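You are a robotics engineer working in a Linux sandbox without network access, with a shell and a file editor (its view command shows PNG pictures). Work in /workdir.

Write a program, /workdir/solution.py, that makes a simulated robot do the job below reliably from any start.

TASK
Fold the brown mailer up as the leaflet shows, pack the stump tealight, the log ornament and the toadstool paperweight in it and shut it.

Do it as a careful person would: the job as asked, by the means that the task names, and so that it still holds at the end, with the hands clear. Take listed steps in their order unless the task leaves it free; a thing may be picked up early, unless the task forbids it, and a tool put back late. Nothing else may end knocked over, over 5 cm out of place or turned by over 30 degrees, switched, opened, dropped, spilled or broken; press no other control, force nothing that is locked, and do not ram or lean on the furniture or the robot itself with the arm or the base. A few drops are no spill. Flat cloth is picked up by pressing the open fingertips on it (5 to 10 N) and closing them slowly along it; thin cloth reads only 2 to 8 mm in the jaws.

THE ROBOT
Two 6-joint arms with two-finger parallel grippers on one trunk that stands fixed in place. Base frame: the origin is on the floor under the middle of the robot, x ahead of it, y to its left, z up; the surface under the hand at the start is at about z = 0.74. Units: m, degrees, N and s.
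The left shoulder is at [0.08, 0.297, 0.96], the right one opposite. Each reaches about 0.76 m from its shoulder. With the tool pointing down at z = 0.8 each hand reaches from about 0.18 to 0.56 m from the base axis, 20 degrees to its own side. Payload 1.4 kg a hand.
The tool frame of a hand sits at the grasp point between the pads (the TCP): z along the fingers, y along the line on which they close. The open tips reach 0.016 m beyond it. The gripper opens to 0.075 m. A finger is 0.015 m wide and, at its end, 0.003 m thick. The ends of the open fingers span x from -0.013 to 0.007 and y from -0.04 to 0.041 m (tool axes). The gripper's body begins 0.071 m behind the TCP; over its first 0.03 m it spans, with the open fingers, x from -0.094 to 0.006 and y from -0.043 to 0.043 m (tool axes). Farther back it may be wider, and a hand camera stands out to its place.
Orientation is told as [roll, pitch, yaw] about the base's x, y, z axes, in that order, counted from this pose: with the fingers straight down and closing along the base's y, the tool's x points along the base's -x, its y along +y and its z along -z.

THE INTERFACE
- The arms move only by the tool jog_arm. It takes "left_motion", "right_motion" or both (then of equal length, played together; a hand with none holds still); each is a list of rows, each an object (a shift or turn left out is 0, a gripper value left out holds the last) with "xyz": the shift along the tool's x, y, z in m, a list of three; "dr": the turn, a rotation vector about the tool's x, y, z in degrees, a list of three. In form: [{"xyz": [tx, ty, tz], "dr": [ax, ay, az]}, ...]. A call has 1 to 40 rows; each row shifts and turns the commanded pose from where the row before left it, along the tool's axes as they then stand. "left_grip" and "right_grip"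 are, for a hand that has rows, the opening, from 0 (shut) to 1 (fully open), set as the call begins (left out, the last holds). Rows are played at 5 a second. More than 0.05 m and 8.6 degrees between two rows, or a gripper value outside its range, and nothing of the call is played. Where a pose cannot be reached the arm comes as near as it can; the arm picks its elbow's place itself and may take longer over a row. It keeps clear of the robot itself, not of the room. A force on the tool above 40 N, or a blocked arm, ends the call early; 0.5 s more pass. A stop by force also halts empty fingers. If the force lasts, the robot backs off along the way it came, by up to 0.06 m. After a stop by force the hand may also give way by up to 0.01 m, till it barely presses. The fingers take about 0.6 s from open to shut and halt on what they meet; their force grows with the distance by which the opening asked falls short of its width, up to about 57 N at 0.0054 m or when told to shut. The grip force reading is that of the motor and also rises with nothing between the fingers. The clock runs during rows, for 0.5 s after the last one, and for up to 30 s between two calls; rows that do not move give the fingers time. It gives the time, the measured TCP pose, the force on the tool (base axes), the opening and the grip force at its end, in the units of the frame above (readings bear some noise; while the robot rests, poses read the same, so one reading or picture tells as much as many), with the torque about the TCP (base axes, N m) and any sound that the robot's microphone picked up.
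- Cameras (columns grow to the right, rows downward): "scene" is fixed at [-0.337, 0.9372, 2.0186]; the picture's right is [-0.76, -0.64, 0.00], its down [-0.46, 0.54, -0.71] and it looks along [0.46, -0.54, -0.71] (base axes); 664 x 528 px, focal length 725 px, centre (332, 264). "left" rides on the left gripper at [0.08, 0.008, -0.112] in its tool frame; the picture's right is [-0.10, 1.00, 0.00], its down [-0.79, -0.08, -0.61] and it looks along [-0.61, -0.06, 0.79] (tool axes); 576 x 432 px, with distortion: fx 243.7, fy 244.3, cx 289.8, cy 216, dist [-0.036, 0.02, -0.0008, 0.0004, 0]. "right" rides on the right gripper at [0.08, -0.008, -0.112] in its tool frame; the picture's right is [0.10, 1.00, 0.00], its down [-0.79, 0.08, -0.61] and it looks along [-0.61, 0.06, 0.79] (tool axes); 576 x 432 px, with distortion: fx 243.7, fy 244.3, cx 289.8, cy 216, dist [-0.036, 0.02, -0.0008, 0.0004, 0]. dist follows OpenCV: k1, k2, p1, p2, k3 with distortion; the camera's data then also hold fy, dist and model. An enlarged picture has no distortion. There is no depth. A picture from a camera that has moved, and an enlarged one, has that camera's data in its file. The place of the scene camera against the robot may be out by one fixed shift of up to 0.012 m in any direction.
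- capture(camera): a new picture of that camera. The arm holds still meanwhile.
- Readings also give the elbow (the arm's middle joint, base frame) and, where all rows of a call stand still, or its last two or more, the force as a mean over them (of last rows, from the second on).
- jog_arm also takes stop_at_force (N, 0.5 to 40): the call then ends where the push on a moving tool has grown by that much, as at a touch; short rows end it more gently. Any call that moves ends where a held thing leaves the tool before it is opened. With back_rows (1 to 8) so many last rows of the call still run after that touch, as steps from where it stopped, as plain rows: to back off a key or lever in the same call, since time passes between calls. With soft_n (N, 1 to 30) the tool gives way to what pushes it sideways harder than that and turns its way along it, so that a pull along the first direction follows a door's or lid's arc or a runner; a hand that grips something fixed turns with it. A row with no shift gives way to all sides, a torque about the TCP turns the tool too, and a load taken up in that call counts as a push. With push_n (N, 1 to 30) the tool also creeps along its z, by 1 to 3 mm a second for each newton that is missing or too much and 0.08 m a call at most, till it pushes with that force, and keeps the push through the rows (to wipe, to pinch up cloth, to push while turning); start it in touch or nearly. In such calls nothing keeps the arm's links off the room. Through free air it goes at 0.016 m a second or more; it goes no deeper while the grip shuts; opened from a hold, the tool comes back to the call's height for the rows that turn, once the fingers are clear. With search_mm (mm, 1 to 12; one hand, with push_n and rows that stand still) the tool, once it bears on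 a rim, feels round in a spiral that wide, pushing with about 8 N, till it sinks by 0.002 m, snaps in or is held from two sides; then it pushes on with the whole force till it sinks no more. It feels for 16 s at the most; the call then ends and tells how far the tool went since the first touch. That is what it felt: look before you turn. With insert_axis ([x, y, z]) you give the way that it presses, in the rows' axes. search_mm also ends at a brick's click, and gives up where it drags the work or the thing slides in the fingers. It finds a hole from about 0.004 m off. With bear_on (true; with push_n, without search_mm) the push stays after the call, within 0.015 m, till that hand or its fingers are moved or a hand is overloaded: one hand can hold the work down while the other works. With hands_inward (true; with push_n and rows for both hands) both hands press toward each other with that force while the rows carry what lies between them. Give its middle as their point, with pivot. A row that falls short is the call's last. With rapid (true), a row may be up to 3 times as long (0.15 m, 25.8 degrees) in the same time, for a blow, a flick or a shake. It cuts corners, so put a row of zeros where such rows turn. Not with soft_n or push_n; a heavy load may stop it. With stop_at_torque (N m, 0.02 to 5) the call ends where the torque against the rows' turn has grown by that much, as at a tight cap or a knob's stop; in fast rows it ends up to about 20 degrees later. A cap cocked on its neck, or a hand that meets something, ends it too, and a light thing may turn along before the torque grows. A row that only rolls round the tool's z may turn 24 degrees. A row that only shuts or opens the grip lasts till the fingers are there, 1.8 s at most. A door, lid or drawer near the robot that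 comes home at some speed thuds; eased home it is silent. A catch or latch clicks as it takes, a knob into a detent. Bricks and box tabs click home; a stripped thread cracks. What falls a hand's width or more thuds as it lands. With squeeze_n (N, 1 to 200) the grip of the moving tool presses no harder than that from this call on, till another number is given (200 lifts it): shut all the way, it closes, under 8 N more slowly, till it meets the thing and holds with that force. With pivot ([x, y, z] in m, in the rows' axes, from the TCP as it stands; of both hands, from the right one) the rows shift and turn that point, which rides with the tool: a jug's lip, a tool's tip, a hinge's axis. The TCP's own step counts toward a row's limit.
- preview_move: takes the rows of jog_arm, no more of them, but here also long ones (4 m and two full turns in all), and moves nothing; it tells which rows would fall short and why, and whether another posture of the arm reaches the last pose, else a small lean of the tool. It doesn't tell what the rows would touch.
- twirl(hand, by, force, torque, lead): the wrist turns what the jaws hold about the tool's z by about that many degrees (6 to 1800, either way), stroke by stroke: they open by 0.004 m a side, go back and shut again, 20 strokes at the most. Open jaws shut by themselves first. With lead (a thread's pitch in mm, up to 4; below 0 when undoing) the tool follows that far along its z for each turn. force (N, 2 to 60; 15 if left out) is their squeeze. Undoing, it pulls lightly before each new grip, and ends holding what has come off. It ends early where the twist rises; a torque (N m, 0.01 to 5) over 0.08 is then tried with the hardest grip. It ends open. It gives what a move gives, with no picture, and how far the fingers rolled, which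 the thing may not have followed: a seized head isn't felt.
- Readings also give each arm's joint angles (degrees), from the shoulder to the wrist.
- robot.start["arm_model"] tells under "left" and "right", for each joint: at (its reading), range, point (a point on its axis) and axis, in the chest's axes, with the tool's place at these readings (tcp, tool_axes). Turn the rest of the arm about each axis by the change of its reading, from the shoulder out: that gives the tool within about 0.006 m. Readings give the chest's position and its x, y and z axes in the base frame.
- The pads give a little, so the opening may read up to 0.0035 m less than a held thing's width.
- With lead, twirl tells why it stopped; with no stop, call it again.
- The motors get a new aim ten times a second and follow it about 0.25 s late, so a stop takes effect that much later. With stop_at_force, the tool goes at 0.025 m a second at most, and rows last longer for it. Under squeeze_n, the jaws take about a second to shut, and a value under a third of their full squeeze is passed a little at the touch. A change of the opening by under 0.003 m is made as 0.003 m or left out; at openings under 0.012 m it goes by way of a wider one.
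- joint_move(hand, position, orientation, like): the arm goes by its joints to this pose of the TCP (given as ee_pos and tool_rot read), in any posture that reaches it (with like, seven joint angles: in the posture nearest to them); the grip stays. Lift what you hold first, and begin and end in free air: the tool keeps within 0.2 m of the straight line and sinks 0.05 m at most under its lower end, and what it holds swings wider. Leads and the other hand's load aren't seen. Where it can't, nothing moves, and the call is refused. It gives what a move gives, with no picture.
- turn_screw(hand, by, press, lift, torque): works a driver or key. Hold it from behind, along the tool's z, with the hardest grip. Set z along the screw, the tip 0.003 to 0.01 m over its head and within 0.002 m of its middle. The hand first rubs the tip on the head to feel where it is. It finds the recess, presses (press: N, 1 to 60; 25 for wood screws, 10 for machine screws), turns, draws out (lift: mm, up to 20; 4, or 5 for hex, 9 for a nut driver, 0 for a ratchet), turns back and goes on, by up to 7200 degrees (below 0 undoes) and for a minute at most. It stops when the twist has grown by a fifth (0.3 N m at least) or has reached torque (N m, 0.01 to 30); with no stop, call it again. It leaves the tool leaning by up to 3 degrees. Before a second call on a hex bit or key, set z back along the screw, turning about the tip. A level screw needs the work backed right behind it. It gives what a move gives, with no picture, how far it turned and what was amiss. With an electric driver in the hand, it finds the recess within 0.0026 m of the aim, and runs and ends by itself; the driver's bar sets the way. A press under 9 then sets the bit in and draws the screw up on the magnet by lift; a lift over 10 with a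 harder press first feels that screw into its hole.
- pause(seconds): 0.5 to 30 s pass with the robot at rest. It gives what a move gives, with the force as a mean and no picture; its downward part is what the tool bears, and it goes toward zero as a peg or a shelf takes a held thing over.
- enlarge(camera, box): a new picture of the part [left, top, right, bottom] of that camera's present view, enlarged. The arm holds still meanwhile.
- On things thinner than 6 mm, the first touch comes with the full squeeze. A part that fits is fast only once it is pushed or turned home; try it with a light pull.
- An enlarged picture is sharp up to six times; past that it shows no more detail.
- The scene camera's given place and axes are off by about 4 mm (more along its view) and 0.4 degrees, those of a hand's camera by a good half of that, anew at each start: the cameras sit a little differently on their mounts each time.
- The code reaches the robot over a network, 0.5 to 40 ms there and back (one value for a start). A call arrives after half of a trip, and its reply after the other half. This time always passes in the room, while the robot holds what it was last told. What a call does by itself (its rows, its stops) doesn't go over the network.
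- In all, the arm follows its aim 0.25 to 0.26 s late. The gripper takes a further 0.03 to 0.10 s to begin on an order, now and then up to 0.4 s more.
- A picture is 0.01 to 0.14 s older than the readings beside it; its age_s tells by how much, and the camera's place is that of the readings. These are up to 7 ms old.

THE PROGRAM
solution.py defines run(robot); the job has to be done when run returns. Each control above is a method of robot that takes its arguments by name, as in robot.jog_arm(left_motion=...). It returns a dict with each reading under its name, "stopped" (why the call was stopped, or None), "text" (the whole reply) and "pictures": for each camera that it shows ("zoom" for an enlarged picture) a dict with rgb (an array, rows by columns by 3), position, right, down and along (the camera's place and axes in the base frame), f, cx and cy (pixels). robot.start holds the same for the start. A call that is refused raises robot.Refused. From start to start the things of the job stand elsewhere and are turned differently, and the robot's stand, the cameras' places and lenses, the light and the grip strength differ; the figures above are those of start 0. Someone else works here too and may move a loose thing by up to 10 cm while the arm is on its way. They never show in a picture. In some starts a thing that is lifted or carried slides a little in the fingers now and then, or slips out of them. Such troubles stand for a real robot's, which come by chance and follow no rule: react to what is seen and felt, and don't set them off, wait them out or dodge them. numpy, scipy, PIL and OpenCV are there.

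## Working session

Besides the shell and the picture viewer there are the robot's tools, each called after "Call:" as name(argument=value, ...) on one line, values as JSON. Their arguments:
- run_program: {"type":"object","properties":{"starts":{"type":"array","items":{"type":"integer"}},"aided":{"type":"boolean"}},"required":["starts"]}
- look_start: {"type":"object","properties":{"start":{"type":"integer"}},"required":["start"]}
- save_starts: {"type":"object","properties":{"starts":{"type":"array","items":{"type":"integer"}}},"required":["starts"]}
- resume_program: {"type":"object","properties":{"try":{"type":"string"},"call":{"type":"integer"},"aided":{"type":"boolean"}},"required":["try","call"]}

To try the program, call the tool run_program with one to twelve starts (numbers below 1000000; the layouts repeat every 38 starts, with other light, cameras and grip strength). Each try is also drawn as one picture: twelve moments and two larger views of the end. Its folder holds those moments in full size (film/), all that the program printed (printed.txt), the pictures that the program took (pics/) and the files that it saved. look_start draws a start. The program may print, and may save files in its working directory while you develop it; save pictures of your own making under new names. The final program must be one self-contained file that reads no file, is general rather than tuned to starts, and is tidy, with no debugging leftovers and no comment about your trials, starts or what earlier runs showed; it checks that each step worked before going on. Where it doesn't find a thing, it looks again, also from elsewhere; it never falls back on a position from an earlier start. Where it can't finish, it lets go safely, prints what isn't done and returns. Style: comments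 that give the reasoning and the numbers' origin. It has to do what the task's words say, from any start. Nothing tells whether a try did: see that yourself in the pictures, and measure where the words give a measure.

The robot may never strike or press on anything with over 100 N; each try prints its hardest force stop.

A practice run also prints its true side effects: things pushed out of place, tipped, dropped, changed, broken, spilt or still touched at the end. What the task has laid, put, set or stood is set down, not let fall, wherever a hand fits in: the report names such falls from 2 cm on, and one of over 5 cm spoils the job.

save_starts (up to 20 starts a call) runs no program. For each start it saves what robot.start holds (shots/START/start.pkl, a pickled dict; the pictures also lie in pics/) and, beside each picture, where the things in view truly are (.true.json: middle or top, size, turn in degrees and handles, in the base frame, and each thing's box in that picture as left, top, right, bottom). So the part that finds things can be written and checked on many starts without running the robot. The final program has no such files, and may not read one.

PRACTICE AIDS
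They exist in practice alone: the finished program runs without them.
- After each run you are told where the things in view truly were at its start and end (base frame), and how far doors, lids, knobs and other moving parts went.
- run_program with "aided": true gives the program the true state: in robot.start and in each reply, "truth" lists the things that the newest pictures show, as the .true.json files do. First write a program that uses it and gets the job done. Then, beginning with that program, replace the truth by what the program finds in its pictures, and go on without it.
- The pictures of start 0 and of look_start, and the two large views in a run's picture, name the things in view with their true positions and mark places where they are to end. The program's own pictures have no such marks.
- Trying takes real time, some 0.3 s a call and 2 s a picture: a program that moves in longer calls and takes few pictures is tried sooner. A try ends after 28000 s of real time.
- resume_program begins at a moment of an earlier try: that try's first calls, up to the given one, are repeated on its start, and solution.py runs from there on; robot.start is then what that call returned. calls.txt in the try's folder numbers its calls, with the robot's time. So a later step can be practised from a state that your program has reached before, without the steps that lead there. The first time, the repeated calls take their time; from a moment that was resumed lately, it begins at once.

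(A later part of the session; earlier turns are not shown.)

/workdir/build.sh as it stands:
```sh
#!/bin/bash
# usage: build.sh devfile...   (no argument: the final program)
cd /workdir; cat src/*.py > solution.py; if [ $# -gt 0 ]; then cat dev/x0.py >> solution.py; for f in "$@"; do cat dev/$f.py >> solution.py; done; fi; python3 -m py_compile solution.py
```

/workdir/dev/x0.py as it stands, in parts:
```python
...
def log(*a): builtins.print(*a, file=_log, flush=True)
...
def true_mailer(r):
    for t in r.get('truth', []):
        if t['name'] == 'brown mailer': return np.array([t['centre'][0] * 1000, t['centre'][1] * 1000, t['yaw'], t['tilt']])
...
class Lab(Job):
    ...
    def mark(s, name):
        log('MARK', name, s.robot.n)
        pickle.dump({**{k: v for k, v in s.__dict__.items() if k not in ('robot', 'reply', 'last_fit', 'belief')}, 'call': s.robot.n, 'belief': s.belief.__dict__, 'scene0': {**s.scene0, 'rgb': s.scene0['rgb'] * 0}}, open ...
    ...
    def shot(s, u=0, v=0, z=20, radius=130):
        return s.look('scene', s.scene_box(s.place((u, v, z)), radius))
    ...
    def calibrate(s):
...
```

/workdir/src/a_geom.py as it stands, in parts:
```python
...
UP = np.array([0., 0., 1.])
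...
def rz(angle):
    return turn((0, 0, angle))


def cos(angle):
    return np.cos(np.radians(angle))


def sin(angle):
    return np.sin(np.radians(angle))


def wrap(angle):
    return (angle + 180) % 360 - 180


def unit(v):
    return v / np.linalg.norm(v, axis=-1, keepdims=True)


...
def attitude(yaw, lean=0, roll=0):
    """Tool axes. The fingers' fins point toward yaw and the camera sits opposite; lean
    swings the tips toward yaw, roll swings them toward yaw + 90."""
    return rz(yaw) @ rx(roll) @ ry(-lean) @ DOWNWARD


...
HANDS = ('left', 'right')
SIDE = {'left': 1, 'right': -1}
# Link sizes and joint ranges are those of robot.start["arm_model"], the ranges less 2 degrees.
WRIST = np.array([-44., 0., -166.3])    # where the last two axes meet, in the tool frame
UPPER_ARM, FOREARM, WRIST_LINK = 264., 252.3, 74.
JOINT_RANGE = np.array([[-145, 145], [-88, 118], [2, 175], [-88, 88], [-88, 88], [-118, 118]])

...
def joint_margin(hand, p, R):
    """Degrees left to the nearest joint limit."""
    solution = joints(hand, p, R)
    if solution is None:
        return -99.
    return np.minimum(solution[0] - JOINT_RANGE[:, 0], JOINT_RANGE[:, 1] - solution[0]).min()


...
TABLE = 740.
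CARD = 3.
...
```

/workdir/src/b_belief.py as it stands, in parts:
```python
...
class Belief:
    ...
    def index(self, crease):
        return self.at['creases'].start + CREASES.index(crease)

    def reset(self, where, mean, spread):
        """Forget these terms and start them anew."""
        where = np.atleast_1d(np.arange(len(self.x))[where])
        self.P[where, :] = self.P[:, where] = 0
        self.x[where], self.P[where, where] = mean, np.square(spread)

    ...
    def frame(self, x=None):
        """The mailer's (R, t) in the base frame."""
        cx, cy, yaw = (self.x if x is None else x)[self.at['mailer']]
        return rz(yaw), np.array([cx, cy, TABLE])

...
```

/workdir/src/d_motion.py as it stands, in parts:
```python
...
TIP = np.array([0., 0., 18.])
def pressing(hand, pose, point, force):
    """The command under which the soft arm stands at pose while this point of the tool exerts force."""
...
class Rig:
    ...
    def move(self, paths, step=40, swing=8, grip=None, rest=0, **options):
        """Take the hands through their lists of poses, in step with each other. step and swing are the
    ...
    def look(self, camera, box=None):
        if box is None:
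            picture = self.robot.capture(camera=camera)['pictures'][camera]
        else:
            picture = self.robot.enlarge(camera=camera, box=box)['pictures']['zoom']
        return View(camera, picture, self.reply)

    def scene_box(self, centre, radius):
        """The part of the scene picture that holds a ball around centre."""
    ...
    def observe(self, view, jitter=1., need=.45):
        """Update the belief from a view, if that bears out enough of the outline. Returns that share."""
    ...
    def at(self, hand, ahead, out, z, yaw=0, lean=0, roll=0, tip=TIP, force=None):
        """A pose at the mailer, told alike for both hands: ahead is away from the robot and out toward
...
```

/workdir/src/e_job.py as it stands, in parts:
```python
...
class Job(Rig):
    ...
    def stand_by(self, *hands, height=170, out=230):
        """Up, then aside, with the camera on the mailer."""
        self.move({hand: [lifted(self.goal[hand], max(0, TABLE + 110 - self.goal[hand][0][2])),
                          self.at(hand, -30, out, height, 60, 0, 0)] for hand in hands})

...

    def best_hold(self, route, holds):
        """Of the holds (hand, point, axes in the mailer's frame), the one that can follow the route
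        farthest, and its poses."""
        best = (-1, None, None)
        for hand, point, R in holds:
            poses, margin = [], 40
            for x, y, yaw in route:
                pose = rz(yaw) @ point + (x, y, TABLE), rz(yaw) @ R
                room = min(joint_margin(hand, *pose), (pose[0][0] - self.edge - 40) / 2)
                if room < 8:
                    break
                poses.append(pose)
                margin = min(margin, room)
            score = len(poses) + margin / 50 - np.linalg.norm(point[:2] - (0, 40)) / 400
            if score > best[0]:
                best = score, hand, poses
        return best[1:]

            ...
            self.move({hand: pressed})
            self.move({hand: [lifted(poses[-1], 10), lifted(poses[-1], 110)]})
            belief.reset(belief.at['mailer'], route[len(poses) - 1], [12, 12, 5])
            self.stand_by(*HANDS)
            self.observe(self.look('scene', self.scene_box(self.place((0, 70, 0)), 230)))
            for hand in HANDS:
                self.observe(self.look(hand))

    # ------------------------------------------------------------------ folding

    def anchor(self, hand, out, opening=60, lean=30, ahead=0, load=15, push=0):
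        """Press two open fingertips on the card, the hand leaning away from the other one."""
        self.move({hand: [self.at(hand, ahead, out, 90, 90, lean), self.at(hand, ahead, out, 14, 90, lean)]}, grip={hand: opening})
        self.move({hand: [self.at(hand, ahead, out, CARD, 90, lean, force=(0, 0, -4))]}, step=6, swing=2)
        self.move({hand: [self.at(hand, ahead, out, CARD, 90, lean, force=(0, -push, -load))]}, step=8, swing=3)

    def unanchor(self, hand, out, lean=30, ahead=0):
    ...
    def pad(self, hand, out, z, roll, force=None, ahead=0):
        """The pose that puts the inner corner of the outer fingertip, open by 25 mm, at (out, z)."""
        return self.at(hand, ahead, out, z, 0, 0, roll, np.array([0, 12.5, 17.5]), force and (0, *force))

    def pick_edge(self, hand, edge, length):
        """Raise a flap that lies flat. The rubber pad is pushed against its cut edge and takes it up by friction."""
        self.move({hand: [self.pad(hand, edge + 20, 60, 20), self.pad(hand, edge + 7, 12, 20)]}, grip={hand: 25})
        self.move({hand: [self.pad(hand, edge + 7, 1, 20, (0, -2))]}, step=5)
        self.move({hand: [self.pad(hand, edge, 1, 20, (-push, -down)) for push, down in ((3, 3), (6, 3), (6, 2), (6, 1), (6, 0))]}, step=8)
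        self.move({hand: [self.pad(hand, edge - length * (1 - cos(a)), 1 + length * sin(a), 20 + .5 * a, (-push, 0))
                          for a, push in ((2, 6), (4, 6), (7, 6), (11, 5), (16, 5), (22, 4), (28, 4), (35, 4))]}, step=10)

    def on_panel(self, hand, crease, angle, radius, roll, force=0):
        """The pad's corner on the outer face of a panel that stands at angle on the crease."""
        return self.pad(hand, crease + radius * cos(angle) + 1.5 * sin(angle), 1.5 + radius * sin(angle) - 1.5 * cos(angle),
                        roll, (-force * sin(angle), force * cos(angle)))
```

```bash
cd /workdir && grep -v calibrate runs/019_start22/log.txt | cut -c1-200 | head -50; grep -v calibrate runs/019_start26/log.txt | cut -c1-200 | sed -n 16,30p
```

```text
   see 2 scene 0.57 moved [2.9 1.6 1.1] err 
   see 3 scene 0.64 moved [ 0.3  0.8 -0.1] err 
blank [ 412.    8. -102.] 0.61939305 0.574468085106383 0.6400709219858156 [ 407.    4. -101.    0.]
   see 5 left 0.61 moved [ 4.2 -2.7 -0.2] err 
   see 6 right 0.75 moved [-1.4 -0.2  0. ] err 
   see 8 left 0.83 moved [ 1.4 -1.2 -0.1] err 
   see 9 right 0.82 moved [-0.9  0.5  0. ] err 
   see 11 left 0.73 moved [ 0.8  0.6 -0. ] err 
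   see 12 right 0.78 moved [ 0.4  0.4 -0. ] err 
   see 14 left 0.65 moved [ 0.3 -0.6 -0.1] err 
   see 15 right 0.70 moved [-0.5 -0.6 -0. ] err 
   see 17 left 0.78 moved [-1.1  0.8  0. ] err 
   see 18 right 0.68 moved [-0.3 -0.7 -0. ] err 
   see 20 left 0.86 moved [ 0.7 -0.8 -0. ] err 
   see 21 right 0.74 moved [-0.2  0.1  0. ] err 
mailer [ 418.5    5.8 -101.3] [ 407.    4. -101.    0.]
MARK cal 21
19s stand_by:22 L (-30,230,170)>(-28,229,168) F(-1,0,2) w0 R (-30,230,170)>(-29,228,170) F(-2,2,-1) w0 |  (407,4,-101,0)
22s slide_blank:23 L (40,0,15)>(42,-1,19) F(-2,1,0) w75 |  (407,4,-101,0)
25s slide_blank:24 L (7,15,-33)>(35,3,6) F(5,-4,-12) w75 |  (407,4,-101,0)
28s slide_blank:25 L (-52,6,-25)>(1,-21,10) F(-3,1,-8) w74 |  (364,22,-106,0)
30s slide_blank:26 L (-27,-11,113)>(-27,-10,108) F(1,0,1) w75 |  (359,26,-106,0)
32s stand_by:27 L (-30,230,170)>(-28,228,168) F(-1,0,1) w75 R (-30,230,170)>(-31,231,170) F(3,-2,1) w0 |  (359,26,-106,0)
   see 28 scene 0.31 moved [0. 0. 0.] err 
   see 29 left 0.26 moved [0. 0. 0.] err 
   see 30 right 0.20 moved [0. 0. 0.] err 
MARK p1 30
35s anchor:31 R (0,70,14)>(1,73,16) F(0,0,-1) w60 |  (359,26,-106,0)
36s anchor:32 R (-10,79,-9)>(-3,76,6) F(2,-2,-10) w60 |  (359,26,-106,0)
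38s anchor:33 R (-39,107,-40)>(-4,77,4) F(4,-2,-19) w60 |  (359,26,-106,0)
41s pick_edge:34 L (0,108,16)>(2,110,19) F(-1,0,0) w25 |  (359,26,-106,0)
42s pick_edge:35 L (-2,110,0)>(0,111,9) F(-2,-1,-4) w25 |  (359,26,-106,0)
44s pick_edge:36 L (2,77,14)>(2,79,12) F(-3,1,1) w25 |  (359,26,-106,0)
46s pick_edge:37 L (-1,80,49)>(-2,81,45) F(-2,-1,0) w25 |  (359,26,-106,0)
47s run:39 L (1,69,52)>(3,71,53) F(2,0,-1) w25 |  (359,26,-106,0)
48s run:40 L (1,63,57)>(0,65,54) F(0,-1,1) w25 |  (359,26,-106,0)
49s run:41 L (0,52,61)>(-3,53,58) F(-1,0,0) w25 |  (359,26,-106,0)
50s run:42 L (-1,37,62)>(-3,38,59) F(-1,0,0) w25 |  (359,26,-106,0)
73s run:44 L (0,86,32)>(0,86,33) F(3,0,-1) w25 |  (359,26,-106,0)
76s run:45 L (-1,11,49)>(-4,13,49) F(1,-1,-1) w25 |  (359,26,-106,0)
78s run:47 L (0,79,42)>(3,80,42) F(0,0,0) w25 |  (359,26,-106,0)
82s run:48 L (-4,2,25)>(-4,3,27) F(1,-1,-1) w25 |  (359,26,-106,0)
85s run:50 L (0,69,49)>(4,69,50) F(0,0,0) w25 |  (359,26,-106,0)
88s run:51 L (-5,1,11)>(-4,2,12) F(-1,0,0) w25 |  (359,26,-106,0)
92s run:53 L (0,69,49)>(3,69,50) F(0,1,0) w25 |  (359,26,-106,0)
96s run:54 L (-6,3,-2)>(-5,3,12) F(2,-2,-6) w25 |  (359,26,-106,0)
100s run:56 L (0,60,54)>(2,59,52) F(1,0,-1) w25 |  (359,26,-106,0)
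101s run:57 L (0,86,78)>(0,85,75) F(-2,0,2) w25 |  (359,26,-106,0)
mailer [385.   47.1 -96.9] [385.  50. -97.   0.]
MARK cal 21
18s stand_by:22 L (-30,230,170)>(-28,230,168) F(1,0,0) w0 R (-30,230,170)>(-31,231,169) F(-1,1,-1) w0 |  (385,50,-97,0)
21s slide_blank:23 L (40,0,15)>(40,-1,19) F(0,0,0) w75 |  (385,50,-97,0)
23s slide_blank:24 L (26,8,-23)>(34,3,4) F(-1,-1,-10) w75 |  (385,50,-97,0)
26s slide_blank:25 L (-7,-37,-23)>(34,-48,7) F(-1,-1,-8) w75 |  (384,50,-97,0)
   #26 jog_arm 5 left hand out of reach, approached as far as the arm can: row 5 (row 5: the arm would meet the other arm; short by 0.008 m and 0.0 degrees)
28s slide_blank:26 L (11,-41,99)>(11,-41,99) F(1,-3,2) w75 |  (382,51,-97,0)
30s stand_by:27 L (-30,230,170)>(-30,225,167) F(1,0,0) w75 R (-30,230,170)>(-30,230,171) F(2,-1,0) w0 |  (382,51,-97,0)
   see 28 scene 0.27 moved [0. 0. 0.] err 
   see 29 left 0.32 moved [0. 0. 0.] err 
   see 30 right 0.23 moved [0. 0. 0.] err 
MARK p1 30
33s anchor:31 L (0,25,14)>(0,19,19) F(0,1,-1) w60 |  (382,51,-97,0)
35s anchor:32 L (-10,33,-8)>(-6,22,7) F(0,-2,-5) w60 |  (382,51,-97,0)
```

```bash
cd /workdir && cat > dev/x3.py <<'E'
def run(robot):
    s = Lab(robot); s.calibrate(); b = s.belief
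    off = b.x[b.at['mailer']] - true_mailer(s.reply)[:3]
    def sync():
        b.x[b.at['mailer']] = true_mailer(s.reply)[:3] + off
    s.stand_by(*HANDS, out=280)
    h = 'left'
    for w, yaw, lean, roll, F in ((0, 30, 0, 0, 4), (0, 30, 25, 0, 4), (0, 0, 0, 30, 4), (75, 30, 0, 0, 4), (0, 30, 25, 0, 12)):
        log('--', w, yaw, lean, roll, F); sync()
        A = lambda out, z, f=None: s.at(h, 30, out, z, yaw, lean, roll, force=f and (0, 0, -f))
        s.move({h: [A(20, 40), A(20, 14)]}, grip={h: w}); s.move({h: [A(20, 3), A(20, 3, F)]}, step=6)
        s.move({h: [A(60, 3, F)]}, step=8, rest=2); s.move({h: [A(10, 3, F)]}, step=8, rest=2); s.move({h: [A(20, 3, F), A(20, 40)]}, step=12)
    sync(); log('-- two hands')
    M, o = b.frame()
    def both(a, z, f=0):
        return {h: [pressing(h, (o + M @ rz(k) @ [-SIDE[h] * 125, 0, z] - attitude(-60 * SIDE[h], 25) @ TIP, attitude(-60 * SIDE[h], 25)), TIP, -f * UP) for k in a] for h in HANDS}
    s.move(both([0], 60), grip={h: 0 for h in HANDS}); s.move(both([0], 14)); s.move(both([0], 3), step=6); s.move(both([0], 3, 5), step=6)
    s.move(both([-10, -20, -30], 3, 5), step=12); s.move(both([-20, -10, 0, 10], 3, 5), step=25); s.move(both([10], 40))
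E
./build.sh x3; cat > L <<'E'
#!/bin/bash
# L run-prefix [from-pattern]: log without the calibration part
for d in /workdir/runs/$1*; do echo "== $d"; awk -v p="${2:-^mailer|^MARK}" 'f; $0~p{f=1}' $d/log.txt | cut -c1-${W:-210}; done
E
chmod +x L
```

```text
(no output)
```

Call:
run_program(starts=[22,26], aided=true)

```text
start 22: the program ran to its end; ended at 78 s after 54 calls; force stops 0; side effects: none; picture: runs/020_start22/film.png
truly, at the start (base frame, m): brown mailer middle [0.407, 0.004, 0.741], turned -101.0 degrees; stump tealight middle [0.324, 0.222, 0.75], turned 47.0 degrees; brown mailer inside top [0.411, 0.003, 0.743], turned -101.0 degrees; log ornament middle [0.447, 0.277, 0.75], turned -112.0 degrees; toadstool paperweight middle [0.598, -0.297, 0.75], turned -25.0 degrees; brown mailer left front ear middle [0.348, 0.131, 0.741], turned to -0.0 degrees (shut 90.0, open 0.0); brown mailer right front ear middle [0.304, -0.092, 0.741], turned to -0.0 degrees (shut 90.0, open 0.0); brown mailer front wall middle [0.325, 0.02, 0.741], turned to 0.0 degrees (shut 90.0, open 0.0); brown mailer left outer wall middle [0.43, 0.125, 0.741], turned to -0.0 degrees (shut 90.0, open 0.0); brown mailer left wall top middle [0.437, 0.157, 0.741], turned to 0.0 degrees (shut 90.0, open 0.0); brown mailer left inner wall middle [0.443, 0.189, 0.741], turned to 0.0 degrees (shut 90.0, open 0.0); brown mailer right outer wall middle [0.383, -0.117, 0.741], turned to -0.0 degrees (shut 90.0, open 0.0); brown mailer right wall top middle [0.377, -0.149, 0.741], turned to 0.0 degrees (shut 90.0, open 0.0); brown mailer right inner wall middle [0.371, -0.181, 0.741], turned to 0.0 degrees (shut 90.0, open 0.0); brown mailer left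 back ear middle [0.509, 0.1, 0.741], turned to 0.0 degrees (shut 90.0, open 0.0); brown mailer right back ear middle [0.466, -0.123, 0.741], turned to 0.0 degrees (shut 90.0, open 0.0)
truly, at the end (base frame, m): brown mailer middle [0.414, -0.017, 0.742], turned -102.0 degrees; stump tealight middle [0.324, 0.222, 0.75], turned 47.0 degrees; brown mailer inside top [0.418, -0.018, 0.743], turned -102.0 degrees; log ornament middle [0.447, 0.277, 0.75], turned -112.0 degrees; toadstool paperweight middle [0.598, -0.297, 0.75], turned -25.0 degrees; brown mailer right outer wall middle [0.389, -0.138, 0.742], turned to -0.0 degrees (shut 90.0, open 0.0); brown mailer left outer wall middle [0.439, 0.103, 0.742], turned to -0.0 degrees (shut 90.0, open 0.0); brown mailer right wall top middle [0.382, -0.17, 0.742], turned to 0.6 degrees (shut 90.0, open 0.0); brown mailer left wall top middle [0.445, 0.135, 0.742], turned to 0.3 degrees (shut 90.0, open 0.0); brown mailer left front ear middle [0.356, 0.111, 0.742], turned to 0.1 degrees (shut 90.0, open 0.0); brown mailer right inner wall middle [0.376, -0.201, 0.742], turned to 0.0 degrees (shut 90.0, open 0.0); brown mailer left inner wall middle [0.452, 0.167, 0.742], turned to 0.0 degrees (shut 90.0, open 0.0); brown mailer right back ear middle [0.471, -0.145, 0.742], turned to 0.1 degrees (shut 90.0, open 0.0); brown mailer right front ear middle [0.31, -0.112, 0.742], turned to 0.1 degrees (shut 90.0, open 0.0); brown mailer left back ear middle [0.517, 0.077, 0.742], turned to 0.1 degrees (shut 90.0, open 0.0); brown mailer front wall middle [0.332, 0.0, 0.742], turned to 0.5 degrees (shut 90.0, open 0.0)
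truly, parts that move: brown mailer left front ear turns from 90 (shut) to 0 (open) degrees: -0 at the start, -0 to 0.1 on the way, 0.1 at the end; brown mailer right front ear turns from 90 (shut) to 0 (open) degrees: -0 at the start, -0 to 0.1 on the way, 0.1 at the end; brown mailer front wall turns from 90 (shut) to 0 (open) degrees: 0 at the start, 0 to 0.5 on the way, 0.5 at the end; brown mailer left outer wall turns from 90 (shut) to 0 (open) degrees: -0 at the start, -0 to 0.4 on the way, -0 at the end; brown mailer left wall top turns from 90 (shut) to 0 (open) degrees: 0 at the start, 0 to 0.3 on the way, 0.3 at the end; brown mailer left inner wall turns from 90 (shut) to 0 (open) degrees: 0 at the start, 0 to 0 on the way, 0 at the end; brown mailer right outer wall turns from 90 (shut) to 0 (open) degrees: -0 at the start, -0 to 0.1 on the way, -0 at the end; brown mailer right wall top turns from 90 (shut) to 0 (open) degrees: 0 at the start, 0 to 0.6 on the way, 0.6 at the end

start 26: the program ran to its end; ended at 75 s after 54 calls; force stops 0; side effects: none; picture: runs/020_start26/film.png
truly, at the start (base frame, m): brown mailer middle [0.385, 0.05, 0.741], turned -97.0 degrees; stump tealight middle [0.339, 0.505, 0.75], turned -36.0 degrees; brown mailer inside top [0.389, 0.05, 0.743], turned -97.0 degrees; log ornament middle [0.329, 0.342, 0.75], turned -90.0 degrees; toadstool paperweight middle [0.46, -0.2, 0.75], turned 174.0 degrees; resin scale middle [0.43, -0.67, 0.887], turned -90.0 degrees; brown mailer left front ear middle [0.317, 0.172, 0.741], turned to -0.0 degrees (shut 90.0, open 0.0); brown mailer left inner wall middle [0.407, 0.237, 0.741], turned to 0.0 degrees (shut 90.0, open 0.0); brown mailer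 left wall top middle [0.403, 0.205, 0.741], turned to 0.0 degrees (shut 90.0, open 0.0); brown mailer left outer wall middle [0.399, 0.172, 0.741], turned to -0.0 degrees (shut 90.0, open 0.0); brown mailer front wall middle [0.302, 0.06, 0.741], turned to 0.0 degrees (shut 90.0, open 0.0); brown mailer left back ear middle [0.48, 0.153, 0.741], turned to 0.0 degrees (shut 90.0, open 0.0); brown mailer right inner wall middle [0.363, -0.137, 0.741], turned to 0.0 degrees (shut 90.0, open 0.0); brown mailer right wall top middle [0.367, -0.105, 0.741], turned to 0.0 degrees (shut 90.0, open 0.0); brown mailer back wall middle [0.468, 0.04, 0.741], turned to -0.0 degrees (shut 90.0, open 0.0); brown mailer left lid wing middle [0.562, 0.134, 0.741], turned to 0.0 degrees (shut 90.0, open 0.0)
truly, at the end (base frame, m): brown mailer middle [0.389, 0.06, 0.742], turned -95.0 degrees; stump tealight middle [0.339, 0.505, 0.75], turned -36.0 degrees; brown mailer inside top [0.393, 0.06, 0.743], turned -95.0 degrees; log ornament middle [0.329, 0.342, 0.75], turned -90.0 degrees; toadstool paperweight middle [0.46, -0.2, 0.75], turned 174.0 degrees; brown mailer right outer wall middle [0.378, -0.062, 0.742], turned to -0.0 degrees (shut 90.0, open 0.0); brown mailer right wall top middle [0.375, -0.095, 0.742], turned to 0.3 degrees (shut 90.0, open 0.0); brown mailer left outer wall middle [0.4, 0.183, 0.742], turned to -0.0 degrees (shut 90.0, open 0.0); brown mailer left wall top middle [0.404, 0.215, 0.742], turned to 0.7 degrees (shut 90.0, open 0.0); brown mailer left front ear middle [0.318, 0.181, 0.742], turned to 0.1 degrees (shut 90.0, open 0.0); brown mailer right inner wall middle [0.372, -0.127, 0.742], turned to 0.0 degrees (shut 90.0, open 0.0); brown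 mailer left inner wall middle [0.407, 0.248, 0.742], turned to -0.0 degrees (shut 90.0, open 0.0); brown mailer right back ear middle [0.46, -0.06, 0.742], turned to 0.1 degrees (shut 90.0, open 0.0); brown mailer right front ear middle [0.297, -0.045, 0.742], turned to 0.1 degrees (shut 90.0, open 0.0); brown mailer left back ear middle [0.481, 0.166, 0.742], turned to 0.1 degrees (shut 90.0, open 0.0); brown mailer front wall middle [0.306, 0.068, 0.742], turned to 0.1 degrees (shut 90.0, open 0.0)
truly, parts that move: brown mailer left front ear turns from 90 (shut) to 0 (open) degrees: -0 at the start, -0 to 0.1 on the way, 0.1 at the end; brown mailer left inner wall turns from 90 (shut) to 0 (open) degrees: 0 at the start, 0 to 0 on the way, -0 at the end; brown mailer left wall top turns from 90 (shut) to 0 (open) degrees: 0 at the start, 0 to 0.7 on the way, 0.7 at the end; brown mailer left outer wall turns from 90 (shut) to 0 (open) degrees: -0 at the start, -0.1 to 0.2 on the way, -0 at the end; brown mailer front wall turns from 90 (shut) to 0 (open) degrees: 0 at the start, 0 to 0.1 on the way, 0.1 at the end; brown mailer left back ear turns from 90 (shut) to 0 (open) degrees: 0 at the start, 0 to 0.1 on the way, 0.1 at the end; brown mailer right inner wall turns from 90 (shut) to 0 (open) degrees: 0 at the start, 0 to 0 on the way, 0 at the end; brown mailer right wall top turns from 90 (shut) to 0 (open) degrees: 0 at the start, 0 to 0.3 on the way, 0.3 at the end
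```

```bash
cd /workdir && ./L 020
```

```text
== /workdir/runs/020_start22
19s stand_by:22 L (-30,280,170)>(-28,279,168) F(-5,0,0) w0 R (-30,280,170)>(-28,278,170) F(-2,2,-1) w0 |  (407,4,-101,0)
-- 0 30 0 0 4
22s run:23 L (30,20,14)>(41,16,18) F(-3,1,0) w0 |  (407,4,-101,0)
23s run:24 L (25,22,-11)>(43,15,7) F(-2,2,-4) w0 |  (407,4,-101,0)
25s run:25 L (25,61,-10)>(36,47,6) F(0,2,-3) w0 |  (406,18,-101,0)
27s run:26 L (26,12,-11)>(56,-1,8) F(-3,1,-2) w0 |  (405,13,-101,0)
29s run:27 L (30,20,40)>(40,14,38) F(1,-1,1) w0 |  (404,15,-101,0)
-- 0 30 25 0 4
31s run:28 L (30,20,14)>(35,18,46) F(8,-3,-15) w0 |  (404,15,-101,0)
32s run:29 L (15,26,-12)>(-8,36,18) F(11,-4,-20) w0 |  (404,15,-101,0)
34s run:30 L (15,65,-11)>(24,53,7) F(0,1,-7) w0 |  (424,8,-103,0)
37s run:31 L (15,17,-12)>(28,27,7) F(2,-3,-6) w0 |  (428,-7,-102,0)
39s run:32 L (30,20,40)>(29,22,36) F(0,0,0) w0 |  (428,-7,-102,0)
-- 0 0 0 30 4
40s run:33 L (30,20,14)>(28,21,14) F(-3,1,0) w0 |  (428,-7,-102,0)
42s run:34 L (24,27,-14)>(32,21,7) F(-6,0,-4) w0 |  (427,-7,-102,0)
44s run:35 L (24,66,-14)>(30,47,6) F(-3,2,-3) w0 |  (430,10,-103,0)
47s run:36 L (23,17,-15)>(29,20,7) F(3,-3,-4) w0 |  (425,-9,-102,0)
49s run:37 L (30,20,40)>(29,20,38) F(-6,0,1) w0 |  (425,-9,-102,0)
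-- 75 30 0 0 4
   MARGIN left -99 [None]
   #38 jog_arm 7 left hand out of reach, approached as far as the arm can: row 3 (row 3: the arm can't take that pose from this posture; short by 0.002 m and 4.0 degrees)
50s run:38 L (38,21,41)>(38,21,41) F(-1,0,1) w75 |  (425,-9,-102,0)
   MARGIN left -99 [None]
   #39 jog_arm 8 left hand out of reach, approached as far as the arm can: row 4 (row 4: the arm can't take that pose from this posture; short by 0.004 m and 3.0 degrees)
51s run:39 L (51,16,46)>(51,16,46) F(0,0,0) w75 |  (425,-9,-102,0)
54s run:40 L (25,61,-11)>(36,43,10) F(4,1,-9) w74 |  (424,-9,-102,0)
   MARGIN left -99 [None]
   #41 jog_arm 9 left hand out of reach, approached as far as the arm can: row 3 (row 3: the arm can't take that pose from this posture; short by 0.008 m and 0.0 degrees)
55s run:41 L (16,47,-8)>(16,47,-8) F(-3,1,-6) w75 |  (424,-9,-102,0)
   MARGIN left -99 [None]
   #42 jog_arm 7 left hand out of reach, approached as far as the arm can: row 2 (row 2: the arm can't take that pose from this posture; short by 0.007 m and 1.0 degrees)
56s run:42 L (44,32,11)>(44,32,11) F(1,-1,0) w75 |  (429,-13,-103,0)
-- 0 30 25 0 12
58s run:43 L (30,20,14)>(68,11,54) F(7,-5,-18) w0 |  (410,-14,-101,0)
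   #44 jog_arm 14 stopped in row 6 (left hand): the arm was blocked (hand on something outside); the commanded pose is now the measured one
59s run:44 L (61,16,79)>(61,16,79) F(1,0,1) w0 |  (410,-14,-101,0)
64s run:45 L (-18,76,-44)>(22,48,7) F(4,0,-16) w0 |  (410,-14,-101,0)
66s run:46 L (-17,31,-47)>(20,42,6) F(6,-6,-20) w0 |  (410,-14,-101,0)
69s run:47 L (30,20,40)>(36,17,35) F(2,-1,0) w0 |  (410,-16,-101,0)
-- two hands
70s run:48 L (0,125,60)>(7,119,57) F(-2,1,0) w0 R (0,125,60)>(3,125,60) F(-1,1,-1) w0 |  (410,-16,-101,0)
72s run:49 L (0,125,14)>(9,118,16) F(0,0,0) w0 R (0,125,14)>(4,125,15) F(-1,1,-1) w0 |  (410,-16,-101,0)
72s run:50 L (0,125,3)>(9,119,7) F(1,0,-2) w0 R (0,125,3)>(5,125,6) F(1,0,-3) w0 |  (410,-16,-101,0)
74s run:51 L (-17,130,-12)>(9,120,7) F(1,0,-6) w0 R (-13,135,-9)>(4,125,5) F(0,0,-7) w0 |  (410,-16,-101,0)
76s run:52 L (44,114,-17)>(34,111,7) F(7,-2,-10) w0 R (-74,120,-7)>(-38,113,6) F(-3,-1,-3) w0 |  (410,-17,-110,0)
77s run:53 L (-38,129,-11)>(7,118,8) F(-6,1,-3) w0 R (8,133,-10)>(-15,118,4) F(8,-1,-13) w0 |  (412,-16,-103,0)
78s run:54 L (-22,123,40)>(-18,121,35) F(0,-1,1) w0 R (22,123,40)>(20,121,36) F(-2,1,1) w0 |  (414,-17,-102,0)
== /workdir/runs/020_start26
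18s stand_by:22 L (-30,280,170)>(-28,281,169) F(-2,0,-1) w0 R (-30,280,170)>(-29,279,169) F(-3,3,-2) w0 |  (385,50,-97,0)
-- 0 30 0 0 4
20s run:23 L (30,20,14)>(28,22,16) F(5,-2,0) w0 |  (385,50,-97,0)
22s run:24 L (26,22,-8)>(30,21,4) F(3,-1,-5) w0 |  (385,50,-97,0)
24s run:25 L (26,61,-7)>(31,45,4) F(-1,2,-4) w0 |  (387,65,-97,0)
26s run:26 L (26,12,-8)>(29,21,4) F(1,-2,-2) w0 |  (384,54,-97,0)
28s run:27 L (30,20,40)>(30,20,35) F(-3,2,0) w0 |  (384,54,-97,0)
-- 0 30 25 0 4
29s run:28 L (30,20,14)>(30,19,16) F(1,0,-1) w0 |  (384,54,-97,0)
31s run:29 L (16,27,-10)>(29,19,6) F(1,-1,-8) w0 |  (384,54,-97,0)
33s run:30 L (16,66,-9)>(33,42,6) F(-2,3,-3) w0 |  (388,67,-98,0)
35s run:31 L (16,17,-10)>(32,28,6) F(1,-3,-5) w0 |  (388,61,-97,0)
37s run:32 L (30,20,40)>(30,23,36) F(-2,0,0) w0 |  (388,60,-97,0)
-- 0 0 0 30 4
39s run:33 L (30,20,14)>(29,20,14) F(2,-1,0) w0 |  (388,60,-97,0)
40s run:34 L (24,26,-10)>(30,20,4) F(2,0,-6) w0 |  (388,60,-97,0)
42s run:35 L (25,66,-9)>(30,50,4) F(0,2,-3) w0 |  (389,82,-98,0)
45s run:36 L (24,17,-10)>(31,18,5) F(1,-3,-5) w0 |  (387,56,-98,0)
46s run:37 L (30,20,40)>(28,21,35) F(0,0,0) w0 |  (387,56,-98,0)
-- 75 30 0 0 4
48s run:38 L (30,20,14)>(29,19,17) F(-2,1,0) w75 |  (387,56,-98,0)
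50s run:39 L (26,22,-8)>(29,19,4) F(2,-1,-4) w75 |  (387,56,-98,0)
52s run:40 L (26,61,-7)>(34,48,4) F(-1,3,-4) w75 |  (390,71,-98,0)
54s run:41 L (26,12,-8)>(29,20,4) F(2,-3,-3) w75 |  (385,57,-97,0)
56s run:42 L (30,20,40)>(29,22,35) F(-4,2,1) w75 |  (385,57,-97,0)
-- 0 30 25 0 12
57s run:43 L (30,20,14)>(30,19,16) F(0,1,-2) w0 |  (385,57,-97,0)
60s run:44 L (-12,41,-32)>(28,20,5) F(1,0,-15) w0 |  (385,57,-97,0)
62s run:45 L (-13,77,-30)>(28,29,5) F(0,4,-9) w0 |  (386,61,-97,0)
64s run:46 L (-12,32,-33)>(27,23,5) F(3,-4,-16) w0 |  (386,62,-97,0)
66s run:47 L (30,20,40)>(29,21,35) F(-3,2,1) w0 |  (384,62,-97,0)
-- two hands
68s run:48 L (0,125,60)>(1,124,58) F(-2,1,0) w0 R (0,125,60)>(3,125,64) F(1,-2,-1) w0 |  (384,62,-97,0)
69s run:49 L (0,125,14)>(0,126,15) F(1,0,-2) w0 R (0,125,14)>(2,124,17) F(0,-2,-2) w0 |  (384,62,-97,0)
70s run:50 L (0,125,3)>(-1,125,6) F(2,0,-3) w0 R (0,125,3)>(2,125,6) F(0,-1,-1) w0 |  (384,62,-97,0)
71s run:51 L (-15,129,-8)>(-1,125,6) F(0,-1,-8) w0 R (-12,138,-10)>(1,125,4) F(-1,-1,-7) w0 |  (384,62,-97,0)
73s run:52 L (46,113,-12)>(12,120,5) F(9,-4,-16) w0 R (-73,122,-9)>(-44,114,5) F(-2,-1,-4) w0 |  (381,60,-103,0)
74s run:53 L (-36,127,-7)>(-6,122,6) F(-3,1,-3) w0 R (9,135,-11)>(-11,122,3) F(4,0,-9) w0 |  (389,61,-96,0)
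75s run:54 L (-22,123,40)>(-24,124,37) F(-1,0,2) w0 R (22,123,40)>(17,122,37) F(2,-1,0) w0 |  (389,60,-95,0)
```

```bash
cd /workdir
python3 - <<'E'
s=open('src/a_geom.py').read()
s=s.replace("[2, 175]","[25, 175]").replace("the ranges less 2 degrees.","the ranges less 2 degrees.\n# The elbow is also kept bent: near full stretch it cannot follow its command.")
open('src/a_geom.py','w').write(s)
s=open('src/e_job.py').read()
a=s.index("    def best_hold"); b=s.index("    # ------------------------------------------------------------------ folding")
s=s[:a]+'''    def drag_paths(self, route):
        """For each hand the path of a spot on the card, such that both can follow the route farthest."""
        spots = np.array([(u, v, CARD) for u in (-60, 0, 60) for v in (-85, 0, 85, 165, 240)]
                         + [(s * u, v, CARD) for s in (1, -1) for u, v in ((122, 0), (188, 0), (112, 82), (112, -82))], float)
        paths = np.array([[rz(yaw) @ spot + (x, y, TABLE) for x, y, yaw in route] for spot in spots])
        room = {hand: np.array([[min(joint_margin(hand, *self.dragging(hand, p)), p[0] - max(self.edge + 25, 240)) for p in path]
                                for path in paths]) for hand in HANDS}
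        best = (0, None)
        for i, left in enumerate(paths):
            for j, right in enumerate(paths):
                slack = np.min([room['left'][i], room['right'][j], left[:, 1] - right[:, 1] - 70], 0)
                count = np.argmin(np.r_[slack > 5, False])
                apart = np.linalg.norm(spots[i] - spots[j])
                if count and apart > 160:
                    score = count + min(slack[:count].min(), 30) / 60 + min(apart, 280) / 600
                    if score > best[0]:
                        best = score, {'left': left[:count], 'right': right[:count]}
        return best[1]

    @staticmethod
    def dragging(hand, point, force=np.zeros(3)):
        R = attitude(0, 15, -25 * SIDE[hand])
        return pressing(hand, (point - R @ TIP, R), TIP, force)

    def slide_blank(self, target):
        """Pressed fingertips grip the card better than the table does, so it follows them."""
        belief = self.belief
        for _ in range(5):
            place = belief.x[belief.at['mailer']]
            if np.linalg.norm(target[:2] - place[:2]) < 15 and abs(target[2] - place[2]) < 5:
                return
            route = self.route(place, target)
            paths = self.drag_paths(route)

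            def both(index, heights, load=0):
                return {hand: [self.dragging(hand, path[index] + z * UP, -load * UP) for z in heights] for hand, path in paths.items()}
            self.move(both(0, (70, 14)), grip={hand: 0 for hand in HANDS})
            self.move(both(0, (2,)), step=6)
            self.move(both(0, (2,), 3), step=6)
            self.move({hand: [self.dragging(hand, p, 3 * (.6 * unit(p - before) - UP)) for before, p in zip(path, path[1:])]
                       for hand, path in paths.items()}, step=20, rest=1)
            self.move(both(-1, (8, 90)))
            belief.reset(belief.at['mailer'], route[len(paths['left']) - 1], [15, 15, 8])
            self.stand_by(*HANDS)
            self.observe(self.look('scene', self.scene_box(self.place((0, 70, 0)), 230)))
            for hand in HANDS:
                self.observe(self.look(hand))

'''+s[b:]
s=s.replace('''        self.move({hand: [self.at(hand, ahead, out, CARD, 90, lean, force=(0, 0, -4))]}, step=6, swing=2)
        self.move({hand: [self.at(hand, ahead, out, CARD, 90, lean, force=(0, -push, -load))]}, step=8, swing=3)''','''        self.move({hand: [self.at(hand, ahead, out, 3, 90, lean), self.at(hand, ahead, out, 5, 90, lean, force=(0, -push, -load))]}, step=7, swing=3)''')
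open('src/e_job.py','w').write(s)
E
cat > dev/x3.py <<'E'
def run(robot):
    s = Lab(robot); s.calibrate(); b = s.belief; s.mark('cal')
    y0 = true_mailer(robot.start)[1]
    s.stand_by(*HANDS)
    s.slide_blank(np.array([380, 40, -180.])); s.mark('p1')
    if abs(wrap(true_mailer(s.reply)[2] - 180)) > 15: return
    if y0 < 10:       # front wall, anchor on the back wall
        s.anchor('right', 70); h = 'left'
        s.pick_edge(h, 113, 59); s.shot(0, -60, 20, 110)
        for a in (45, 55, 70, 90): s.move({h: [s.on_panel(h, 54, a, 47, 42, 3)]}, step=8)
        s.robot.pause(seconds=20)
        s.move({h: [s.on_panel(h, 54, a, 47, 42) for a in (75, 60, 45, 30)]}, step=12)
        for top in (120, 150, 165, 178):
            s.move({h: [s.on_panel(h, 54, a, 47, 30, 4) for a in np.arange(top, 50, -15)[::-1]]}, step=12, rest=2)
            s.shot(0, -60, 20, 110)
            s.move({h: [s.on_panel(h, 54, a, 47, 42) for a in np.arange(top, top / 2 - 25, -15)]}, step=12)
        s.move({h: [s.on_panel(h, 54, 60, 80, 42)]}); s.shot(0, -60, 20, 110)
    else:
        s.anchor('left', 25); h = 'right'
        s.pick_edge(h, 271, 53); s.shot(0, 200, 20, 110)
        for o, z in ((252, 36), (243, 48), (236, 62)): s.move({h: [s.pad(h, o, z, 45, (-2, 1))]}, step=8)
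        s.shot(0, 200, 40, 110)
        for a in (30, 45, 60, 75, 90, 100, 108): s.move({h: [s.pad(h, 54 + 192 * cos(a), 192 * sin(a), 45)]}, step=20)
        s.shot(0, 0, 100, 200); s.look('scene')
        s.move({h: [s.pad(h, 54 + 192 * cos(a), 192 * sin(a), 45) for a in (90, 75, 60, 45)]}); s.shot(0, 100, 100, 200)
        s.mark('half')
E
./build.sh x3
```

```text
(no output)
```

Call:
run_program(starts=[22,26], aided=true)

```text
start 22: the program ran to its end; ended at 123 s after 76 calls; force stops 0; side effects: mailer back is still touched; picture: runs/021_start22/film.png
truly, at the start (base frame, m): brown mailer middle [0.407, 0.004, 0.741], turned -101.0 degrees; stump tealight middle [0.324, 0.222, 0.75], turned 47.0 degrees; brown mailer inside top [0.411, 0.003, 0.743], turned -101.0 degrees; log ornament middle [0.447, 0.277, 0.75], turned -112.0 degrees; toadstool paperweight middle [0.598, -0.297, 0.75], turned -25.0 degrees; brown mailer left front ear middle [0.348, 0.131, 0.741], turned to -0.0 degrees (shut 90.0, open 0.0); brown mailer right front ear middle [0.304, -0.092, 0.741], turned to -0.0 degrees (shut 90.0, open 0.0); brown mailer front wall middle [0.325, 0.02, 0.741], turned to 0.0 degrees (shut 90.0, open 0.0); brown mailer left outer wall middle [0.43, 0.125, 0.741], turned to -0.0 degrees (shut 90.0, open 0.0); brown mailer left wall top middle [0.437, 0.157, 0.741], turned to 0.0 degrees (shut 90.0, open 0.0); brown mailer left inner wall middle [0.443, 0.189, 0.741], turned to 0.0 degrees (shut 90.0, open 0.0); brown mailer right outer wall middle [0.383, -0.117, 0.741], turned to -0.0 degrees (shut 90.0, open 0.0); brown mailer right wall top middle [0.377, -0.149, 0.741], turned to 0.0 degrees (shut 90.0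, open 0.0); brown mailer right inner wall middle [0.371, -0.181, 0.741], turned to 0.0 degrees (shut 90.0, open 0.0); brown mailer left back ear middle [0.509, 0.1, 0.741], turned to 0.0 degrees (shut 90.0, open 0.0); brown mailer right back ear middle [0.466, -0.123, 0.741], turned to 0.0 degrees (shut 90.0, open 0.0)
truly, at the end (base frame, m): brown mailer middle [0.371, 0.031, 0.742], turned -176.0 degrees; stump tealight middle [0.324, 0.222, 0.75], turned 47.0 degrees; brown mailer inside top [0.371, 0.027, 0.743], turned -176.0 degrees; log ornament middle [0.447, 0.277, 0.75], turned -112.0 degrees; toadstool paperweight middle [0.598, -0.297, 0.75], turned -25.0 degrees; brown mailer back wall middle [0.376, -0.052, 0.741], turned to 0.0 degrees (shut 90.0, open 0.0); brown mailer front wall middle [0.366, 0.114, 0.742], turned to -0.0 degrees (shut 90.0, open 0.0); brown mailer lid middle [0.382, -0.134, 0.741], turned to 0.0 degrees (shut 90.0, open 0.0); brown mailer left back ear middle [0.49, -0.043, 0.742], turned to 0.1 degrees (shut 90.0, open 0.0); brown mailer right back ear middle [0.263, -0.058, 0.742], turned to 0.1 degrees (shut 90.0, open 0.0); brown mailer left lid wing middle [0.485, -0.128, 0.742], turned to 0.1 degrees (shut 90.0, open 0.0); brown mailer right front ear middle [0.252, 0.106, 0.742], turned to 0.1 degrees (shut 90.0, open 0.0); brown mailer right lid wing middle [0.278, -0.141, 0.742], turned to 0.1 degrees (shut 90.0, open 0.0); brown mailer left outer wall middle [0.494, 0.039, 0.742], turned to 0.0 degrees (shut 90.0, open 0.0); brown mailer left front ear middle [0.479, 0.121, 0.742], turned to 0.1 degrees (shut 90.0, open 0.0); brown mailer right outer wall middle [0.248, 0.023, 0.741], turned to -0.5 degrees (shut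 90.0, open 0.0)
truly, parts that move: brown mailer left front ear turns from 90 (shut) to 0 (open) degrees: -0 at the start, -0 to 0.1 on the way, 0.1 at the end; brown mailer right front ear turns from 90 (shut) to 0 (open) degrees: -0 at the start, -0 to 0.1 on the way, 0.1 at the end; brown mailer front wall turns from 90 (shut) to 0 (open) degrees: 0 at the start, 0 to 0.1 on the way, -0 at the end; brown mailer left outer wall turns from 90 (shut) to 0 (open) degrees: -0 at the start, -0 to -0 on the way, 0 at the end; brown mailer left wall top turns from 90 (shut) to 0 (open) degrees: 0 at the start, 0 to 0.1 on the way, 0.1 at the end; brown mailer left inner wall turns from 90 (shut) to 0 (open) degrees: 0 at the start, 0 to 0 on the way, 0 at the end; brown mailer right outer wall turns from 90 (shut) to 0 (open) degrees: -0 at the start, -0.5 to -0 on the way, -0.5 at the end; brown mailer right wall top turns from 90 (shut) to 0 (open) degrees: 0 at the start, 0 to 0 on the way, 0 at the end

start 26: the program ran to its end; ended at 32 s after 31 calls; force stops 0; side effects: none; picture: runs/021_start26/film.png
truly, at the start (base frame, m): brown mailer middle [0.385, 0.05, 0.741], turned -97.0 degrees; stump tealight middle [0.339, 0.505, 0.75], turned -36.0 degrees; brown mailer inside top [0.389, 0.05, 0.743], turned -97.0 degrees; log ornament middle [0.329, 0.342, 0.75], turned -90.0 degrees; toadstool paperweight middle [0.46, -0.2, 0.75], turned 174.0 degrees; resin scale middle [0.43, -0.67, 0.887], turned -90.0 degrees; brown mailer left front ear middle [0.317, 0.172, 0.741], turned to -0.0 degrees (shut 90.0, open 0.0); brown mailer left inner wall middle [0.407, 0.237, 0.741], turned to 0.0 degrees (shut 90.0, open 0.0);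 brown mailer left wall top middle [0.403, 0.205, 0.741], turned to 0.0 degrees (shut 90.0, open 0.0); brown mailer left outer wall middle [0.399, 0.172, 0.741], turned to -0.0 degrees (shut 90.0, open 0.0); brown mailer front wall middle [0.302, 0.06, 0.741], turned to 0.0 degrees (shut 90.0, open 0.0); brown mailer left back ear middle [0.48, 0.153, 0.741], turned to 0.0 degrees (shut 90.0, open 0.0); brown mailer right inner wall middle [0.363, -0.137, 0.741], turned to 0.0 degrees (shut 90.0, open 0.0); brown mailer right wall top middle [0.367, -0.105, 0.741], turned to 0.0 degrees (shut 90.0, open 0.0); brown mailer back wall middle [0.468, 0.04, 0.741], turned to -0.0 degrees (shut 90.0, open 0.0); brown mailer left lid wing middle [0.562, 0.134, 0.741], turned to 0.0 degrees (shut 90.0, open 0.0)
truly, at the end (base frame, m): brown mailer middle [0.414, 0.028, 0.742], turned -139.0 degrees; stump tealight middle [0.339, 0.505, 0.75], turned -36.0 degrees; log ornament middle [0.329, 0.342, 0.75], turned -90.0 degrees; toadstool paperweight middle [0.437, -0.226, 0.75], turned -179.0 degrees; brown mailer right back ear middle [0.382, -0.108, 0.742], turned to 0.0 degrees (shut 90.0, open 0.0); brown mailer right lid wing middle [0.445, -0.165, 0.742], turned to 0.0 degrees (shut 90.0, open 0.0); brown mailer right inner wall middle [0.272, -0.095, 0.742], turned to 0.0 degrees (shut 90.0, open 0.0); brown mailer right wall top middle [0.297, -0.074, 0.742], turned to -0.0 degrees (shut 90.0, open 0.0); brown mailer right outer wall middle [0.321, -0.053, 0.742], turned to 0.0 degrees (shut 90.0, open 0.0); brown mailer left front ear middle [0.446, 0.165, 0.742], turned to 0.1 degrees (shut 90.0, open 0.0); brown mailer front wall middle [0.36, 0.091, 0.742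], turned to 0.0 degrees (shut 90.0, open 0.0); brown mailer back wall middle [0.469, -0.035, 0.742], turned to 0.0 degrees (shut 90.0, open 0.0); brown mailer lid middle [0.523, -0.097, 0.742], turned to -0.0 degrees (shut 90.0, open 0.0); brown mailer right front ear middle [0.275, 0.016, 0.742], turned to 0.1 degrees (shut 90.0, open 0.0); brown mailer left outer wall middle [0.507, 0.109, 0.742], turned to 0.0 degrees (shut 90.0, open 0.0); brown mailer tuck flap middle [0.574, -0.156, 0.742], turned to 0.1 degrees (shut 90.0, open 0.0)
truly, parts that move: brown mailer left front ear turns from 90 (shut) to 0 (open) degrees: -0 at the start, -0 to 0.1 on the way, 0.1 at the end; brown mailer left inner wall turns from 90 (shut) to 0 (open) degrees: 0 at the start, 0 to 0 on the way, 0 at the end; brown mailer left wall top turns from 90 (shut) to 0 (open) degrees: 0 at the start, 0 to 0 on the way, 0 at the end; brown mailer left outer wall turns from 90 (shut) to 0 (open) degrees: -0 at the start, -0 to -0 on the way, 0 at the end; brown mailer front wall turns from 90 (shut) to 0 (open) degrees: 0 at the start, 0 to 0 on the way, 0 at the end; brown mailer left back ear turns from 90 (shut) to 0 (open) degrees: 0 at the start, 0 to 0.1 on the way, 0.1 at the end; brown mailer right inner wall turns from 90 (shut) to 0 (open) degrees: 0 at the start, 0 to 0 on the way, 0 at the end; brown mailer right wall top turns from 90 (shut) to 0 (open) degrees: 0 at the start, 0 to 0 on the way, -0 at the end
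```

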